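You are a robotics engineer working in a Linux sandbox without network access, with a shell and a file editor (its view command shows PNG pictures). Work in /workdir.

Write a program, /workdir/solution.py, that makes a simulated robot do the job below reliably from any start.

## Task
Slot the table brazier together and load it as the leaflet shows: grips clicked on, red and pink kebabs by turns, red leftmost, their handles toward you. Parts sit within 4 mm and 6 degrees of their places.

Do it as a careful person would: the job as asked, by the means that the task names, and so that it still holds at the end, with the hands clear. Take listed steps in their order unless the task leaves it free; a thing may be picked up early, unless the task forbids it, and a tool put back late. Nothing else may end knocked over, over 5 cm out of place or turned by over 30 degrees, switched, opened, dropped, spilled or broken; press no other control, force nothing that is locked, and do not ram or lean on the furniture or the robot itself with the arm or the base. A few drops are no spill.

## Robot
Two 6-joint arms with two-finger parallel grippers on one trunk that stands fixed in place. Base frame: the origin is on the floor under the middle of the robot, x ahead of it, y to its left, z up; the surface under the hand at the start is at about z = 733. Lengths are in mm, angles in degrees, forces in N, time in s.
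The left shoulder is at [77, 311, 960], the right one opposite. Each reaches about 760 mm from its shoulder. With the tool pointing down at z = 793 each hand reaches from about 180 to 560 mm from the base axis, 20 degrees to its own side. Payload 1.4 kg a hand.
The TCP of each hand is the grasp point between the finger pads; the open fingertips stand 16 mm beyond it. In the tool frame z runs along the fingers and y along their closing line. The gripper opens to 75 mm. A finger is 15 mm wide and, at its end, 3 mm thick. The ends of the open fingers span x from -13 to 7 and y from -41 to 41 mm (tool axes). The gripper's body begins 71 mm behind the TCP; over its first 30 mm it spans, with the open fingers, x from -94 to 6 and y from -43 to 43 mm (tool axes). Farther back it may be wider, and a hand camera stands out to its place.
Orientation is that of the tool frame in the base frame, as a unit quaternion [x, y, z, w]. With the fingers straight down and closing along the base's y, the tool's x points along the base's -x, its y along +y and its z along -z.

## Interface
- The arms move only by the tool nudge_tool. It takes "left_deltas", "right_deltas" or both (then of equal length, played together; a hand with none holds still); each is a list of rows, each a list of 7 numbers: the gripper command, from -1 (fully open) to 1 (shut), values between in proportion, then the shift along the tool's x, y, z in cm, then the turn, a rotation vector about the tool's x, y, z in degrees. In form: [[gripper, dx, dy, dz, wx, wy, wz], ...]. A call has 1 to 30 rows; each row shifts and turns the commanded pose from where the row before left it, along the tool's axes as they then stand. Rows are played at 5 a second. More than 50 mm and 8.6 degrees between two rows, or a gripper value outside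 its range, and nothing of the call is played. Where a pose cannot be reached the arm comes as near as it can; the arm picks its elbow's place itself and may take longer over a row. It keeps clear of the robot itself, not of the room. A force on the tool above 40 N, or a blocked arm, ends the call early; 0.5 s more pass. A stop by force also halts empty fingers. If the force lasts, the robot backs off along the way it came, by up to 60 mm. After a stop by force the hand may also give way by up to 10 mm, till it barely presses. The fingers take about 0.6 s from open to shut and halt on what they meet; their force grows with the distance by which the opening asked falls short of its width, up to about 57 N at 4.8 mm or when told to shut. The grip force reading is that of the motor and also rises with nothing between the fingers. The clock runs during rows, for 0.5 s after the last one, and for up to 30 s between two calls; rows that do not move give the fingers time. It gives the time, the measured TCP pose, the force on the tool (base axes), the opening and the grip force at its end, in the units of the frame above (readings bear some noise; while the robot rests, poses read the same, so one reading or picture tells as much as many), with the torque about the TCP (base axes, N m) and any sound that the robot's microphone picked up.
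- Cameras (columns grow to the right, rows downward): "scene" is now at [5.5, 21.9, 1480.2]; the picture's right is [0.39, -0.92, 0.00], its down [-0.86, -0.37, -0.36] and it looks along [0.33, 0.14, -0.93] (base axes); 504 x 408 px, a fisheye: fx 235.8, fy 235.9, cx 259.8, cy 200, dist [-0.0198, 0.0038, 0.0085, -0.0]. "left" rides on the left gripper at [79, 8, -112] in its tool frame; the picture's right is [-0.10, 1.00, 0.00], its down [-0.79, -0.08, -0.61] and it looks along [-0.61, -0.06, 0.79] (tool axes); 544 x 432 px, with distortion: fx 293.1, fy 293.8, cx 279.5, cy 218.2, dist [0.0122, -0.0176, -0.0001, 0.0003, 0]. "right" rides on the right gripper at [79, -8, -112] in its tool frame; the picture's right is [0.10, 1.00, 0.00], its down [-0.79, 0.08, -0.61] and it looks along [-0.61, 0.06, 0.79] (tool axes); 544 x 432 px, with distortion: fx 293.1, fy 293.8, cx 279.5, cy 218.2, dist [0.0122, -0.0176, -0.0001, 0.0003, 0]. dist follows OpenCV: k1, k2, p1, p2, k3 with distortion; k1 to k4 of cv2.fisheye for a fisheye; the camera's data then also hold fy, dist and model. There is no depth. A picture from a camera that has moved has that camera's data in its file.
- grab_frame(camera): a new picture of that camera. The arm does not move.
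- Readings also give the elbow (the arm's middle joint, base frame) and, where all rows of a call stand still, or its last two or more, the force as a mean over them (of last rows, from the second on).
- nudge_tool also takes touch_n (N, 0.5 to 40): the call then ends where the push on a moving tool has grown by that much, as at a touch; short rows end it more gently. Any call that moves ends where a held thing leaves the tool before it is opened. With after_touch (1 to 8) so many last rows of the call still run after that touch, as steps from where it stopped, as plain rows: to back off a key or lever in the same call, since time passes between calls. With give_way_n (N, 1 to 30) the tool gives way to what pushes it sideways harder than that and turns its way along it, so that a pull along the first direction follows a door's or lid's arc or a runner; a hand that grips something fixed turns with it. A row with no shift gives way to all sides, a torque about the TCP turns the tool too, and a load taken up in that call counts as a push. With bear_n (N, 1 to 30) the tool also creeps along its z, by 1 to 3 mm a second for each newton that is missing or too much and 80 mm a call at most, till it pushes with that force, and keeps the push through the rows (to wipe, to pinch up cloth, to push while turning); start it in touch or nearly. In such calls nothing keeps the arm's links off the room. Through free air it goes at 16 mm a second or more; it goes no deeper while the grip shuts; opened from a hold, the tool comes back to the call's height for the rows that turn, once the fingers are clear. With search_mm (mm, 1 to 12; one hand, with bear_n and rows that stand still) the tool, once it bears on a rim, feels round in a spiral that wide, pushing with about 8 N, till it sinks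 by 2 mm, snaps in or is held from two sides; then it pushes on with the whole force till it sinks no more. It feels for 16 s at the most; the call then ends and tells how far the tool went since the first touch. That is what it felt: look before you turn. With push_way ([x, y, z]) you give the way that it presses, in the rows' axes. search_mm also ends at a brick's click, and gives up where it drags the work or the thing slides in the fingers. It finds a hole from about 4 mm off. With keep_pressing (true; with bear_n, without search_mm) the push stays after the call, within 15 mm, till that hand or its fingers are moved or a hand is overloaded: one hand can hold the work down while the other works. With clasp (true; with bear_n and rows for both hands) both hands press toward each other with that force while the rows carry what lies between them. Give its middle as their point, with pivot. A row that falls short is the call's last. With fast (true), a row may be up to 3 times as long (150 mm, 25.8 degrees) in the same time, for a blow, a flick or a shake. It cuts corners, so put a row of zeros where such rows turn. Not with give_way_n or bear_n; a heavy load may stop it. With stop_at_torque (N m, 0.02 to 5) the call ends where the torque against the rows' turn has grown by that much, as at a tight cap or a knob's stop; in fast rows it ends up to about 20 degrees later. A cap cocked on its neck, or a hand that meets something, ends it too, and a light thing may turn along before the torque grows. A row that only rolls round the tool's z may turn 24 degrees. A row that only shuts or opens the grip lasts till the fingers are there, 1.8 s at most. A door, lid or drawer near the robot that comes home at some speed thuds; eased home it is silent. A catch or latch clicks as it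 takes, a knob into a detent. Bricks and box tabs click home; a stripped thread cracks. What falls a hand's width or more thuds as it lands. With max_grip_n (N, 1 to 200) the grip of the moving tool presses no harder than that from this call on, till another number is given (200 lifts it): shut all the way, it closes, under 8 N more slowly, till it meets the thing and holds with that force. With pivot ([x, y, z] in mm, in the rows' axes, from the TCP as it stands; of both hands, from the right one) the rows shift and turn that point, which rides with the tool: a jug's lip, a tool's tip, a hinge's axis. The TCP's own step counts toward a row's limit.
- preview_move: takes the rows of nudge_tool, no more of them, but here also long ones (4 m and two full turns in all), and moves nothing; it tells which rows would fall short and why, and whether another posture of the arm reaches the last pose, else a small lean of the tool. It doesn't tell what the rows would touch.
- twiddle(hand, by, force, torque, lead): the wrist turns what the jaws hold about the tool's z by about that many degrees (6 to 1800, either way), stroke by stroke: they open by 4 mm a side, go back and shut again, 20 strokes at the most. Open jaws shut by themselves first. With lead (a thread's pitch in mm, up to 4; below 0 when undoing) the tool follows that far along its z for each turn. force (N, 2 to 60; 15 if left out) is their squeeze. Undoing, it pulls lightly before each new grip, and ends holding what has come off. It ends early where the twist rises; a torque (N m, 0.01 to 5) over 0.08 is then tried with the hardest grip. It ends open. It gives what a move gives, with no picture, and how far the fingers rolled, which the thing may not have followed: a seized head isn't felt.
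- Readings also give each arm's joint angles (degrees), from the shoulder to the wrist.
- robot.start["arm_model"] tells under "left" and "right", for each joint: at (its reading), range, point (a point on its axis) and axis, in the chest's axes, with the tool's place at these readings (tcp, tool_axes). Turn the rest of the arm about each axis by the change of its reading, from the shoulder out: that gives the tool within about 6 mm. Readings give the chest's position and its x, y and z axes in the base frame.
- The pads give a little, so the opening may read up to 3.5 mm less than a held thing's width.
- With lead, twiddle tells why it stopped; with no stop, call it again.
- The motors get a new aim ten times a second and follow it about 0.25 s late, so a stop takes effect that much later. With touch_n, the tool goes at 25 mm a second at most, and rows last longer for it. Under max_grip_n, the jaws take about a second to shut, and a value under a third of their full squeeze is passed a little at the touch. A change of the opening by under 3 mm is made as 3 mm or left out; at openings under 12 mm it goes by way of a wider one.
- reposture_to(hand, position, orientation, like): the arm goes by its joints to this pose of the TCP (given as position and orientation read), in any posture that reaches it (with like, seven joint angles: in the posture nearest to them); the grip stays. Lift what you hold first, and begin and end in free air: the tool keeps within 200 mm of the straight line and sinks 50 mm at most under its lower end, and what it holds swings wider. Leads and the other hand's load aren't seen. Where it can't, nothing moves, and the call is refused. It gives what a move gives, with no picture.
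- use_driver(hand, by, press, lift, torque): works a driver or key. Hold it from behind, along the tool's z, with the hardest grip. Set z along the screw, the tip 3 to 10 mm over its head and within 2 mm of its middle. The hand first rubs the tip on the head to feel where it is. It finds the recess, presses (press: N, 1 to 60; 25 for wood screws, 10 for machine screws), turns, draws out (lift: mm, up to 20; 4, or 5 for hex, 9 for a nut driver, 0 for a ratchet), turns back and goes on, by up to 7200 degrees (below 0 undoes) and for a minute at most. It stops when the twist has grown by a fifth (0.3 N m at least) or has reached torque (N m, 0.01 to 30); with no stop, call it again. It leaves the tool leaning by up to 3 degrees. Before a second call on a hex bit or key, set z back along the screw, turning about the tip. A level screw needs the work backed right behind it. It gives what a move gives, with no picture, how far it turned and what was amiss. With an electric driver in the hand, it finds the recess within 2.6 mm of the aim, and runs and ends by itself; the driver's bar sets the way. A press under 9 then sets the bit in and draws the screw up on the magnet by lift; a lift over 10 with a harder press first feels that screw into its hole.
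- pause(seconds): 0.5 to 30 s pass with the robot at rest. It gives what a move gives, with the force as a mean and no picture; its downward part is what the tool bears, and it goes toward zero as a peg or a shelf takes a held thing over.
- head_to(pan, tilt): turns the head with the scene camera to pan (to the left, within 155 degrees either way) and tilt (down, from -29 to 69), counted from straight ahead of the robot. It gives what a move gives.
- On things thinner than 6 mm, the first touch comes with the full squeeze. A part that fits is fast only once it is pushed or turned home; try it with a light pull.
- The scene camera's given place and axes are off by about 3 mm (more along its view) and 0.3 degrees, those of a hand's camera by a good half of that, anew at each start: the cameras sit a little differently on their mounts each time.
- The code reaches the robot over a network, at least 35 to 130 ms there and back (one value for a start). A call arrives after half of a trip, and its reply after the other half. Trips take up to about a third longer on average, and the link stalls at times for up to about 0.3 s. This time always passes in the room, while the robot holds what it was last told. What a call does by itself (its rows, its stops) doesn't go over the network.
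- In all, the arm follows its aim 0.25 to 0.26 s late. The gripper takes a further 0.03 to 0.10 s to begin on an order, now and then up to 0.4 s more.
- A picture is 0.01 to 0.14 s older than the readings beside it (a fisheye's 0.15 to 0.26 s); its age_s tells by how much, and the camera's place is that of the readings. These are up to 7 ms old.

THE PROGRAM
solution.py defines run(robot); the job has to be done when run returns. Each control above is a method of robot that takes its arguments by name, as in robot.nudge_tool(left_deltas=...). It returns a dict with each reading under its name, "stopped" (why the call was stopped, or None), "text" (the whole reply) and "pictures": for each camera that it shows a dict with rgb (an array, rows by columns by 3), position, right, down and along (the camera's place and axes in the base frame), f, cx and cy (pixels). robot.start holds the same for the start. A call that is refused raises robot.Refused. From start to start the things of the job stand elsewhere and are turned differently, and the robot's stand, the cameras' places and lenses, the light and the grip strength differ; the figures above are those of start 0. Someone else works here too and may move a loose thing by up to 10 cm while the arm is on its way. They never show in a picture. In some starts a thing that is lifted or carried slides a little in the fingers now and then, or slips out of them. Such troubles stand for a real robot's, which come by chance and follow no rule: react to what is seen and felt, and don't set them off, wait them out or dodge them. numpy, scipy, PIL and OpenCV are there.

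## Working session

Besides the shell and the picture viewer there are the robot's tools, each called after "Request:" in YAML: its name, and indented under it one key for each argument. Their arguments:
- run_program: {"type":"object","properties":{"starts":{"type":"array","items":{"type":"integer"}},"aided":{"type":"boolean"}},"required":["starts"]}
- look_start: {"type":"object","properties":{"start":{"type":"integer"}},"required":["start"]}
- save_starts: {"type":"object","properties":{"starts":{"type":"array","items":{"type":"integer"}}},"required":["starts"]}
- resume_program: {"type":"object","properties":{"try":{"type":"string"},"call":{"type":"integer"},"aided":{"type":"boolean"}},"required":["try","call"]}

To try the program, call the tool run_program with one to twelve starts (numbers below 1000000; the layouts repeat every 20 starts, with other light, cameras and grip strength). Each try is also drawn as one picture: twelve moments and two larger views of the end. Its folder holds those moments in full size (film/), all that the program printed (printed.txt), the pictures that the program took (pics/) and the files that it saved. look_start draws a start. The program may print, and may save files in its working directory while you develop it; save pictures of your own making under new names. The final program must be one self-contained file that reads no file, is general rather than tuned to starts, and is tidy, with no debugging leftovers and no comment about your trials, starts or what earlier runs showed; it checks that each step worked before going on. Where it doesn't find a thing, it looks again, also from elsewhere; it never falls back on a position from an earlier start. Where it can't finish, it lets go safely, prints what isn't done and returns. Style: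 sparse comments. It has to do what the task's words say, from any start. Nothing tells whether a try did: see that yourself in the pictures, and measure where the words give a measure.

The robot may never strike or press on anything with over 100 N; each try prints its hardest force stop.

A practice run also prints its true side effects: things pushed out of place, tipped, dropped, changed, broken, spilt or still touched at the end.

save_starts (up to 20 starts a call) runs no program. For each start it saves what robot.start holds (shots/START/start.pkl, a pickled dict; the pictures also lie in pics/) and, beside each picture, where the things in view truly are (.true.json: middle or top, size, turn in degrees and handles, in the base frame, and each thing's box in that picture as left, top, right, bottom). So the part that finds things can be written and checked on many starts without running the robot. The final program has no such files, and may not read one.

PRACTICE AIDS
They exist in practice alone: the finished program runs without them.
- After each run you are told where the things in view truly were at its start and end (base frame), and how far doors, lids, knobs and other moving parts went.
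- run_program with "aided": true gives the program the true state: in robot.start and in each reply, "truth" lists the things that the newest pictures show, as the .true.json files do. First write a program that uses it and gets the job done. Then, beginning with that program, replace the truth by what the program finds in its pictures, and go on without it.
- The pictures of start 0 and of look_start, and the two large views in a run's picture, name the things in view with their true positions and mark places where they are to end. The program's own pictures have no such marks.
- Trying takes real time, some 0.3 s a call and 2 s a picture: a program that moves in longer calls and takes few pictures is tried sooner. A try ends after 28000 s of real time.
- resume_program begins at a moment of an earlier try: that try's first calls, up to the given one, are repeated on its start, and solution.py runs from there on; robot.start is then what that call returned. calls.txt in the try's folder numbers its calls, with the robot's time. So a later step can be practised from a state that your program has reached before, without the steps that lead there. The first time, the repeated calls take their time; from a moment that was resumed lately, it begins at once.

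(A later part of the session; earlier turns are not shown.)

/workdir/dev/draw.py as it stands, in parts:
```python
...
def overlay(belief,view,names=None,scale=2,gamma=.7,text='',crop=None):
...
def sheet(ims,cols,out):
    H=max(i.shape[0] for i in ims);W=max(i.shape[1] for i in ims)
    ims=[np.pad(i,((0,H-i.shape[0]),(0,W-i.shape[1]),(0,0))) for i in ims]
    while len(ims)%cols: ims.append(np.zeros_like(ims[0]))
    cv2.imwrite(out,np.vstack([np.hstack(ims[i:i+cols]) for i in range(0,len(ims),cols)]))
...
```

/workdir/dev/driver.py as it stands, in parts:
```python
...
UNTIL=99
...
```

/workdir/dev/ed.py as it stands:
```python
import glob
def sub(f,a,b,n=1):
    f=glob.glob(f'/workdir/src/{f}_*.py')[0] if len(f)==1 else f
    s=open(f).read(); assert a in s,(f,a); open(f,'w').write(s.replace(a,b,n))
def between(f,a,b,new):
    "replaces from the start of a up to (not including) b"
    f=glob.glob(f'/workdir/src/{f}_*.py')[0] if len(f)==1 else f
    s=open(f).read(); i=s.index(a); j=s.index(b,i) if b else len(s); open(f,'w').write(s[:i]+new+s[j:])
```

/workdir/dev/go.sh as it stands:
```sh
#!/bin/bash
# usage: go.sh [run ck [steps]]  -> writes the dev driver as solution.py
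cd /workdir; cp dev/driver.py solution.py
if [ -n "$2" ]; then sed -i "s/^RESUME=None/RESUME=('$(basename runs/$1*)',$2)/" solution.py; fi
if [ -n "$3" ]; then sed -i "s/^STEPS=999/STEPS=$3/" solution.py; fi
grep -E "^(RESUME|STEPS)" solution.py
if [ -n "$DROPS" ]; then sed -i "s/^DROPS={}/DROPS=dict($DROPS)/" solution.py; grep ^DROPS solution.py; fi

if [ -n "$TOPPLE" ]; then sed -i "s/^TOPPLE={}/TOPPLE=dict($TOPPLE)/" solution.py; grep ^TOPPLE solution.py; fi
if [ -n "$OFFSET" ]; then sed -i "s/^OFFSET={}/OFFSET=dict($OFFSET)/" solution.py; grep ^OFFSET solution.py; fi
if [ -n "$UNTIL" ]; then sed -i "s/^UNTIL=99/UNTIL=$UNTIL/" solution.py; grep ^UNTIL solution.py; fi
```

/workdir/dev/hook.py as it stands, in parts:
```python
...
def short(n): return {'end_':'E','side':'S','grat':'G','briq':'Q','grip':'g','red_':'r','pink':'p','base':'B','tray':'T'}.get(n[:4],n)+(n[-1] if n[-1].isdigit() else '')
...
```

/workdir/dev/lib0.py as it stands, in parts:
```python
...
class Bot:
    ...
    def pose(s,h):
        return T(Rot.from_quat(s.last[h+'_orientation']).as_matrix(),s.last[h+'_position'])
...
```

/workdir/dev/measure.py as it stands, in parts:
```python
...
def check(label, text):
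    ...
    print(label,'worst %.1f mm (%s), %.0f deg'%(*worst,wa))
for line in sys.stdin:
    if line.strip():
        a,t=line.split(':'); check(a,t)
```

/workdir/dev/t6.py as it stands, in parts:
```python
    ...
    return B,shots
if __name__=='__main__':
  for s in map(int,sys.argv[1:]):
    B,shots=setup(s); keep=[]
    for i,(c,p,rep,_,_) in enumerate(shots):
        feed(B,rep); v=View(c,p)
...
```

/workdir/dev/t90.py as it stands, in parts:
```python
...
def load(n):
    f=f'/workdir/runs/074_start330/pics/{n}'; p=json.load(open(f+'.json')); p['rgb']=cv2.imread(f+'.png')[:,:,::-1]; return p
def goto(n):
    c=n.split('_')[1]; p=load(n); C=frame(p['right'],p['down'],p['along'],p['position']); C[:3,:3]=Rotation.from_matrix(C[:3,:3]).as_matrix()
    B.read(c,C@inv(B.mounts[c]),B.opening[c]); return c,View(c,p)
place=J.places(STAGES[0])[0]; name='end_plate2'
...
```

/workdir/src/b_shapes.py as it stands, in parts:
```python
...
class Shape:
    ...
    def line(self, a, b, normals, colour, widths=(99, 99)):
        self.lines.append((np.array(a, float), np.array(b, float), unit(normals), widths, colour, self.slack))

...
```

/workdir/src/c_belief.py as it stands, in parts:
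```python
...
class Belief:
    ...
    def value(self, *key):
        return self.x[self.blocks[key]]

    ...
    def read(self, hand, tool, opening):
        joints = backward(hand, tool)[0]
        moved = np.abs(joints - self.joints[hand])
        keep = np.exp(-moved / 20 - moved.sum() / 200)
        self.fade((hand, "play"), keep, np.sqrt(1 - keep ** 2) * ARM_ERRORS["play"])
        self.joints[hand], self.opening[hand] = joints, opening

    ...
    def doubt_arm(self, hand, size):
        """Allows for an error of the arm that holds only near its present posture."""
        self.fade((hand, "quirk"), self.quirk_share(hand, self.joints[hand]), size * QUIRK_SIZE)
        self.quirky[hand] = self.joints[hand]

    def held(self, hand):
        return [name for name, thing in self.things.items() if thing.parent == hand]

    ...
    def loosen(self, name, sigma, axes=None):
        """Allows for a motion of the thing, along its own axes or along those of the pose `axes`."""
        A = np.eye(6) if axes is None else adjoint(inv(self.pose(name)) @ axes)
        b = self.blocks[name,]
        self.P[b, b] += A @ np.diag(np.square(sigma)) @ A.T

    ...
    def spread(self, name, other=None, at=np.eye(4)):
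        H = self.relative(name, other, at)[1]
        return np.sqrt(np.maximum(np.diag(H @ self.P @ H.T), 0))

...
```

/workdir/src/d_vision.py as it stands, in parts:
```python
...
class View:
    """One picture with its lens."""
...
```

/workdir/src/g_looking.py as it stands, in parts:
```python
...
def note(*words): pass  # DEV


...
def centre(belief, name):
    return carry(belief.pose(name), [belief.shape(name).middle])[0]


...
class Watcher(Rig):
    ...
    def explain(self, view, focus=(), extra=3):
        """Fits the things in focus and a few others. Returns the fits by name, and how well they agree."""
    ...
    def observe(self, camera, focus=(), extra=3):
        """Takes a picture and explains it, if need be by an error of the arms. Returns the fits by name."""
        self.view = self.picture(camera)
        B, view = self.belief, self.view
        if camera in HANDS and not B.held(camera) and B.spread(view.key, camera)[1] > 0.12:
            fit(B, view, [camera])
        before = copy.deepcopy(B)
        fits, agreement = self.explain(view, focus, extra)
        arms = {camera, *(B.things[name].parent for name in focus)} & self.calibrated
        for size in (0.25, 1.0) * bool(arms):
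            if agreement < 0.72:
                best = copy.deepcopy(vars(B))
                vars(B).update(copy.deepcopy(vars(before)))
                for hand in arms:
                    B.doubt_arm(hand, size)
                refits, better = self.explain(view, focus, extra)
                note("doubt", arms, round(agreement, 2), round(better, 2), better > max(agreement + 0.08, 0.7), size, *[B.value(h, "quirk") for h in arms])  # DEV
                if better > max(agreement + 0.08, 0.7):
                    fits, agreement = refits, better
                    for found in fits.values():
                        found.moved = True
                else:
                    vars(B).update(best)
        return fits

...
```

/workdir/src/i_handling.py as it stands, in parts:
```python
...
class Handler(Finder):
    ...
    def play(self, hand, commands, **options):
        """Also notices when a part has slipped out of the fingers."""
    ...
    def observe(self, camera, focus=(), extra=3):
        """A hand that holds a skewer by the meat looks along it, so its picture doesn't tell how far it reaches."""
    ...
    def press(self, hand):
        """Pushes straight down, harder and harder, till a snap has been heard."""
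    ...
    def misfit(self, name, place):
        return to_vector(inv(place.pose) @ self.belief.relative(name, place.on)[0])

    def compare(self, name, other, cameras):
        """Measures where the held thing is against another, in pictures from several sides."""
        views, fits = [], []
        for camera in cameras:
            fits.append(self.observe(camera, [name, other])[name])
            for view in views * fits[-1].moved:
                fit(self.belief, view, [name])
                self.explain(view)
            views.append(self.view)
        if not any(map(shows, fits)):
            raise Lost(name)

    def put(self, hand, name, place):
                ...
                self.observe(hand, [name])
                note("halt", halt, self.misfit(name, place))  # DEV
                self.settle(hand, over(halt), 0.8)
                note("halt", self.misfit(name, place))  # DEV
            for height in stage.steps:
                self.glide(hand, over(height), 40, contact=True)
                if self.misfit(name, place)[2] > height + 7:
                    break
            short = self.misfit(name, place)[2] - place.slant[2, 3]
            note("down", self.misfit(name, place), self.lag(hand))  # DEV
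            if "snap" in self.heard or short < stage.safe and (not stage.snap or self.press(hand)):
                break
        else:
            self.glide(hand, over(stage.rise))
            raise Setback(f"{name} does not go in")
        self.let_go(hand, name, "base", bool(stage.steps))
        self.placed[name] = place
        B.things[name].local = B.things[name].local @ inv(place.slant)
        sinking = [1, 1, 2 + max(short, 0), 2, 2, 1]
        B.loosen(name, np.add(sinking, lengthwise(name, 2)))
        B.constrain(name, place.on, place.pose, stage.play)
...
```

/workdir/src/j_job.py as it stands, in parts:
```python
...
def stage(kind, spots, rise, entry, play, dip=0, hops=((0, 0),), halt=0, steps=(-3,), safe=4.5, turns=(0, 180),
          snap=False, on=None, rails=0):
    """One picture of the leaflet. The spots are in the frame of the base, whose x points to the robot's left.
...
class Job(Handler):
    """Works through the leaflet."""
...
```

View /workdir/v/o.png

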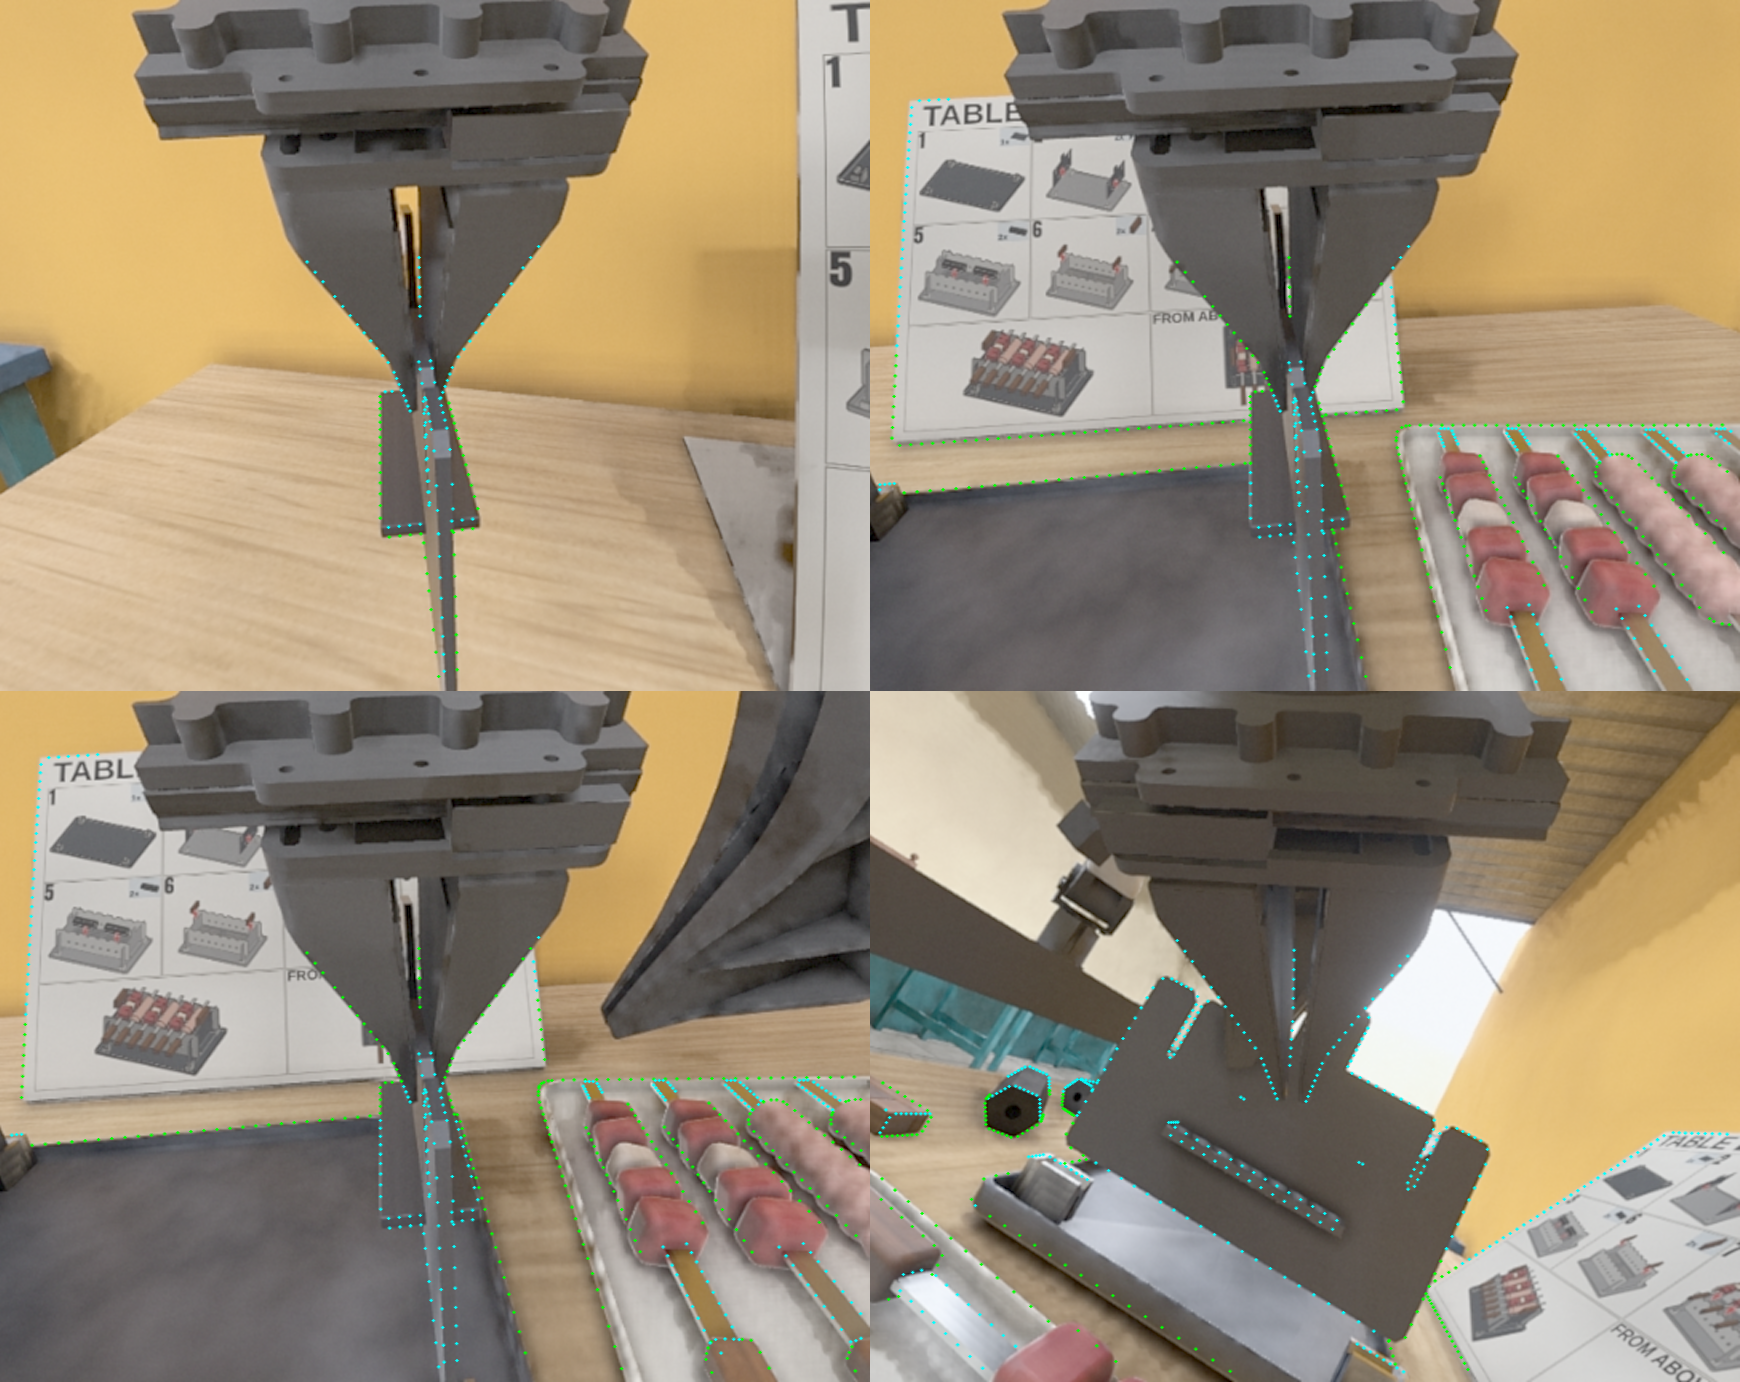

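```bash
cd /workdir/dev; cat > t94.py <<'EOF'
import sys; sys.path[:0]=['/workdir/src','/workdir/dev']
from j_job import *
from draw import *
import pickle,json,hook,g_looking,os
np.set_printoptions(precision=1,suppress=True,linewidth=170)
ims=[]
for run,n in (('053_start65',185),('059_start225',188),('053_start76',105),('055_start216',117),('064_start237',622)):
    f=f'/workdir/runs/{run}/obs/{n}.pk'
    if not os.path.exists(f): print('no',f); continue
    c,p,b0,B1,txt=pickle.load(open(f,'rb')); v=View(c,p); print(run,txt)
    for size in (0,.25,1,2,3):
        J=Job.__new__(Job); J.belief=B=hook.up(pickle.loads(b0)); J.grasp={h:SimpleNamespace(style='flat') for h in HANDS}
        if size: B.doubt_arm(c,size)
        focus=B.held(c)+['base']
        r,a=J.explain(v,focus)
        print('  ',size,round(a,2),{hook.short(k):(round(f.seen),round(100*f.quality),round(float(f.step),1)) for k,f in r.items()},B.value(c,'quirk'),centre(B,focus[0]),B.joints[c] if not size else '')
        if size in(0,1) and len(ims)<4: ims.append(overlay(B,v,scale=1.3,gamma=.55))
sheet(ims,2,'/workdir/v/o.png')
EOF
python3 t94.py
```

```text
053_start65 E2:24/26/0.6 S1:38/62/1.9 g1:9/28/0.4 S2*:47/85/0.3 B*:6/3/0.1
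   0 0.44 {'E2': (24, 26, 0.6), 'S1': (38, 62, 1.9), 'g1': (9, 28, 0.4), 'S2': (47, 85, 0.3), 'B': (6, 3, 0.1)} [-0. -0.  0.  0. -0.  0.] [527.1  14.8 895.4] [-25.6  56.8 -52.2  65.7 -27.6  48.3]
   0.25 0.46 {'E2': (23, 38, 2.1), 'S1': (38, 58, 1.2), 'g1': (9, 26, 0.2), 'S2': (47, 85, 0.3), 'B': (6, 6, 0.3)} [0.  0.1 0.  0.  0.1 0. ] [527.2  14.7 895.1] 
   1 0.68 {'E2': (20, 74, 1.2), 'S1': (35, 71, 0.3), 'g1': (8, 31, 0.2), 'S2': (47, 84, 0.3), 'B': (6, 71, 0.4)} [ 1.9  0.6 -0.4 -0.5 -0.1 -0.4] [538.8  28.4 894.3] 
   2 0.69 {'E2': (20, 78, 1.3), 'S1': (35, 70, 0.2), 'g1': (8, 33, 0.4), 'S2': (47, 84, 0.3), 'B': (6, 71, 0.3)} [ 2.   1.  -1.2 -0.  -0.2 -0.4] [539.2  28.5 894.1] 
   3 0.69 {'E2': (20, 80, 1.4), 'S1': (35, 69, 0.5), 'g1': (8, 34, 0.3), 'S2': (47, 84, 0.3), 'B': (6, 76, 0.4)} [ 1.9  1.6 -2.2  0.5 -0.3 -0.3] [539.6  27.8 893.9] 
059_start225 E2:27/27/1.7 S1:38/69/1.7 g2:11/19/0.2 S2*:47/80/0.5 B*:6/4/0.0
   0 0.45 {'E2': (27, 27, 1.8), 'S1': (38, 69, 1.7), 'g2': (11, 19, 0.2), 'S2': (47, 80, 0.5), 'B': (6, 4, 0.0)} [ 1.   0.1 -0.2 -0.4  0.2  0. ] [529.7  19.8 897. ] [-26.   58.9 -56.9  68.1 -26.9  47.4]
   0.25 0.5 {'E2': (28, 41, 2.1), 'S1': (38, 70, 1.2), 'g2': (11, 17, 0.2), 'S2': (47, 81, 0.5), 'B': (6, 5, 0.1)} [ 0.  -0.  -0.1 -0.1 -0.  -0. ] [529.8  19.8 897.1] 
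   1 0.69 {'E2': (24, 61, 0.4), 'S1': (39, 74, 3.3), 'g2': (9, 78, 2.2), 'S2': (47, 81, 0.6), 'B': (6, 46, 0.2)} [ 2.1  0.1 -0.2 -0.4  0.  -0.4] [540.7  37.3 896.3] 
   2 0.7 {'E2': (24, 81, 0.9), 'S1': (39, 72, 0.7), 'g2': (8, 52, 0.2), 'S2': (47, 80, 0.5), 'B': (6, 35, 0.2)} [ 1.9  0.9 -0.9 -0.7 -0.2 -0.6] [542.2  33.6 893.7] 
   3 0.69 {'E2': (25, 79, 0.8), 'S1': (37, 72, 0.9), 'g2': (8, 51, 0.4), 'S2': (47, 80, 0.5), 'B': (6, 26, 0.2)} [ 1.6  1.3 -1.9 -0.4 -0.  -0.7] [542.2  31.1 894.1] 
053_start76 S2:37/16/1.7 E2*:40/67/1.0
   0 0.32 {'E2': (40, 41, 2.1), 'S2': (37, 16, 1.7), 'B': (0, 0, 0.0)} [0.3 0.1 0.2 0.1 0.1 0.1] [497.2  59.  749.4] [  3.4  61.4 -37.7  48.1   2.4  88.7]
   0.25 0.59 {'E2': (40, 41, 1.6), 'S2': (37, 77, 5.2), 'B': (0, 0, 0.0)} [ 0.1 -0.1  0.3  0.6  0.   0.1] [497.2  59.  749.4] 
   1 0.54 {'E2': (39, 58, 2.8), 'S2': (37, 48, 3.6), 'B': (0, 0, 0.0)} [ 0.3 -0.1  0.3  0.3 -0.6 -1.1] [497.2  59.  749.4] 
   2 0.56 {'E2': (39, 63, 2.3), 'S2': (38, 45, 5.1), 'B': (0, 0, 0.0)} [-0.2 -0.1  0.2  0.6  0.5 -2.1] [497.2  59.  749.4] 
   3 0.46 {'E2': (39, 69, 2.0), 'S2': (37, 17, 0.2), 'B': (0, 0, 0.0)} [-0.5  0.  -0.2  0.8  1.2 -2.6] [497.2  59.  749.4] 
055_start216 S2:38/23/0.4 E2*:40/67/1.2
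   0 0.33 {'E2': (41, 38, 2.6), 'S2': (38, 23, 0.4), 'B': (0, 0, 0.0)} [-0. -0. -0. -0. -0.  0.] [510.   55.7 749.8] [  4.9  62.  -39.6  50.3  -0.8  91.7]
   0.25 0.65 {'E2': (42, 53, 3.4), 'S2': (36, 77, 5.0), 'B': (0, 0, 0.0)} [-0.2 -0.1  0.2  0.5 -0.   0.1] [510.   55.7 749.8] 
   1 0.63 {'E2': (42, 63, 0.9), 'S2': (36, 61, 1.2), 'B': (0, 0, 0.0)} [ 0.2 -0.3  0.2  0.7 -0.7 -0.2] [510.   55.7 749.8] 
   2 0.64 {'E2': (42, 66, 0.7), 'S2': (37, 60, 1.0), 'B': (0, 0, 0.0)} [ 0.3 -0.3  0.2  0.7 -0.8 -0.3] [510.   55.7 749.8] 
   3 0.63 {'E2': (42, 65, 1.2), 'S2': (37, 60, 1.6), 'B': (0, 0, 0.0)} [ 0.4 -0.1 -0.2  1.1 -1.  -0.2] [510.   55.7 749.8] 
064_start237 S1:25/46/2.1 g2:10/27/1.3 p3*:25/86/0.8 B*:0/0/0.0
   0 0.45 {'p2': (11, 63, 1.0), 'S1': (25, 40, 1.0), 'g2': (9, 19, 0.2), 'p3': (29, 70, 2.0), 'B': (0, 0, 0.0)} [ 0. -0.  0.  0. -0. -0.] [473.5 -15.6 888.2] [ 44.3  24.   19.7  -0.6 -35.9  26. ]
   0.25 0.74 {'p2': (9, 95, 0.4), 'S1': (28, 64, 0.4), 'g2': (6, 91, 0.3), 'p3': (30, 78, 1.8), 'B': (0, 0, 0.0)} [-0.4 -0.1 -0.1  0.  -0.1 -0.1] [474.9 -18.9 890.4] 
   1 0.72 {'p2': (7, 90, 0.2), 'S1': (28, 64, 0.4), 'g2': (6, 83, 0.4), 'p3': (29, 75, 2.0), 'B': (0, 0, 0.0)} [-0.6 -0.2 -0.1  0.2  0.3 -0.2] [476.5 -19.1 890.7] 
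   2 0.7 {'p2': (9, 93, 0.4), 'S1': (29, 59, 0.3), 'g2': (6, 83, 0.2), 'p3': (29, 75, 2.0), 'B': (0, 0, 0.0)} [-0.8 -0.3 -0.2  0.4  0.9 -0.4] [476.9 -19.1 890.4] 
   3 0.7 {'p2': (9, 93, 0.5), 'S1': (29, 60, 0.2), 'g2': (6, 83, 0.2), 'p3': (29, 76, 2.0), 'B': (0, 0, 0.0)} [-0.9 -0.2 -0.3  0.4  0.9 -0.4] [477.  -19.1 890.3] 
```

```bash
cd /workdir/dev; cat > t95.py <<'EOF'
import sys; sys.path[:0]=['/workdir/src','/workdir/dev']
import glob,re,pickle,os,numpy as np
np.set_printoptions(precision=0,suppress=True,linewidth=170)
for f in sorted(glob.glob('/workdir/runs/0[567]*/dev.log')):
    L=open(f).read().split('\n')
    for i,l in enumerate(L):
        m=re.match(r"\s+doubt \{(.*?)\} ([\d.]+) ([\d.]+) True ([\d.]+) (.*)",l)
        if m and float(m.group(2))<0.5:
            nxt=next(x for x in L[i:] if x.startswith('  [')); n=nxt.split(']')[0][3:]
            p=f[:-7]+f'obs/{n}.pk'; j=''
            if os.path.exists(p):
                B=pickle.load(open(p,'rb'))[3]; j=[(B.joints[h],B.held(h)) for h in re.findall(r'\w+',m.group(1))]
            print(f.split('/')[3],n,m.group(1),m.group(2),m.group(3),m.group(5),*[f'{a} {b}' for a,b in j])
EOF
python3 t95.py | cut -c1-220
```

```text
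053_start65 188 'left' 0.45 0.73 [ 1.5  0.6 -0.4 -0.5 -0.3 -0.6] [-26.  55. -45.  60. -28.  49.] ['side_plate2']
053_start76 68 'left' 0.49 0.73 [0.3 0.2 0.2 0.1 0.1 0.1] [ 17.  55. -37.  55.  -1. 101.] ['end_plate1']
053_start76 111 'left' 0.16 0.76 [-0.4 -0.   0.7  1.   0.5  0.4] [  4.  63. -50.  59.   3.  91.] ['end_plate2']
055_start216 125 'left' 0.26 0.72 [-0.3 -0.4  0.6  1.2  0.3  0.5] [  5.  64. -55.  62.  -0.  93.] ['end_plate2']
055_start216 200 'left' 0.4 0.77 [-0.6 -0.1  0.3  0.6  0.   0.1] [-19.  55. -51.  62. -31.  54.] ['side_plate2']
055_start219 293 'right' 0.48 0.84 [0.2 0.1 0.1 0.  0.  0. ] [ 62.  65. -46.  59. -17.  64.] ['briquette2']
059_start223 77 'left' 0.44 0.83 [ 0.2 -0.1 -0.1 -0.   0.2  0.1] [-20.  22.  14.  24.  16. -20.] ['end_plate1']
059_start225 191 'left' 0.49 0.71 [ 1.8  0.5 -0.2 -0.2 -0.2 -0. ] [-26.  56. -48.  62. -27.  47.] ['side_plate2']
064_start236 121 'left' 0.49 0.71 [-0.6 -0.2  0.4  0.7  0.6  0.2] [  5.  62. -41.  51.  -1.  91.] []
064_start236 130 'left' 0.23 0.77 [-0.2 -0.2  0.2  1.1  0.4  0.3] [  5.  64. -55.  63.  -0.  92.] ['end_plate1']
064_start236 283 'right' 0.46 0.75 [ 0.4 -0.2  0.6  0.4  0.2 -0. ] [ 28.  59. -53.  70.  30. -68.] ['briquette2']
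071_start305 40 'left' 0.4 0.82 [ 0.4  0.  -0.2 -0.4  0.  -0.2] [ 25.  58. -49.  76. -37. -52.] []
071_start305 197 'left' 0.34 0.75 [ 0.9  0.5 -0.4 -1.  -0.2 -0.7] [-25.  56. -40.  54. -28.  48.] ['side_plate2']
071_start305 224 'left' 0.45 0.77 [ 0.6  0.3 -0.5 -0.1  0.4  0.3] [-37.  51. -36.  62.  20. -45.] ['grate']
071_start316 201 'left' 0.42 0.81 [-0.6 -0.5  0.5  1.1  0.   0.4] [-19.  57. -55.  64. -31.  53.] ['side_plate2']
```

```bash
cd /workdir/dev; python3 - <<'EOF'
from ed import *
sub('i','''            fits.append(self.observe(camera, [name, other])[name])
            for view in views * fits[-1].moved:
                fit(self.belief, view, [name])
                self.explain(view)
            views.append(self.view)
''','''            found = self.observe(camera, [name, other])
            # Whatever seems to have moved has to agree with the earlier pictures as well.
            for view in views * (found[name].moved or found[other].moved):
                fit(self.belief, view, [name])
                fit(self.belief, view, [other])
                self.explain(view)
            fits.append(found[name])
            views.append(self.view)
''')
sub('i','''            short = self.misfit(name, place)[2] - place.slant[2, 3]
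            note("down", self.misfit(name, place), self.lag(hand))  # DEV
            if "snap" in self.heard or short < stage.safe and (not stage.snap or self.press(hand)):
                break
''','''            if stage.kind == "end_plate":
                # It would go down beside its sockets just as well.
                self.observe(hand, focus)
            _, beside, short = self.misfit(name, place)[:3] - place.slant[:3, 3]
            note("down", self.misfit(name, place), self.lag(hand))  # DEV
            home = short < stage.safe and abs(beside) < stage.play[1] + 4
            if "snap" in self.heard or home and (not stage.snap or self.press(hand)):
                break
''')
sub('g','''better > max(agreement + 0.08, 0.7), size''','''better > max(agreement + 0.08, 0.7) or better > max(agreement + 0.15, 0.6), size''')
sub('g','''                if better > max(agreement + 0.08, 0.7):''','''                if better > max(agreement + 0.08, 0.7) or better > max(agreement + 0.15, 0.6):''')
EOF
cat >> t90.py <<'EOF'
print('--- compare')
d=pickle.load(open('/workdir/runs/076_start330/ck87.pk','rb'))
J=Job.__new__(Job); J.__dict__.update(d); B=J.belief
B.loosen(name,[2,.3,2,.5,2,.5],B.pose('left'))
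for n in ('116_left','119_left'):
    c,v=goto(n); J.picture=lambda cam:v; J.observe(c,[name,'base'])
V=dict([goto('124_right'),goto('123_left')]); J.picture=V.get
J.compare(name,'base',['left','right']); print(J.misfit(name,place),B.spread(name,'base'),centre(B,name),centre(B,'base'))
EOF
python3 t90.py | tail -2
```

```text
--- compare
[ 0.3 -2.2 30.1  0.2 -0.4  0.2] [0.7 0.3 0.3 0.2 0.2 0.2] [471.3 -26.4 833.2] [465.4  93.6 749. ]
```

```bash
cd /workdir/dev; python3 - <<'EOF'
s=open('measure.py').read()
s=s.replace("for line in sys.stdin:\n    if line.strip():\n        a,t=line.split(':'); check(a,t)","if __name__=='__main__':\n  for line in sys.stdin:\n    if line.strip():\n        a,t=line.split(':'); check(a,t)")
open('measure.py','w').write(s)
s=open('driver.py').read()
s+='''    if UNTIL>50:
        try:
            import measure
            tr=R.robot.grab_frame(camera='scene')['truth']
            measure.check('MEASURED',';'.join('%s %s %s %s'%(*t['centre'],t['yaw']) for t in tr)); print('tilt',max(min(t['tilt'],abs(180-t['tilt'])) for t in tr if 'briq' not in t['name']))
        except Exception as e: print('measure failed',repr(e))
'''
open('driver.py','w').write(s)
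EOF
cd ..; bash dev/go.sh
```

```text
RESUME=None
STEPS=999
```

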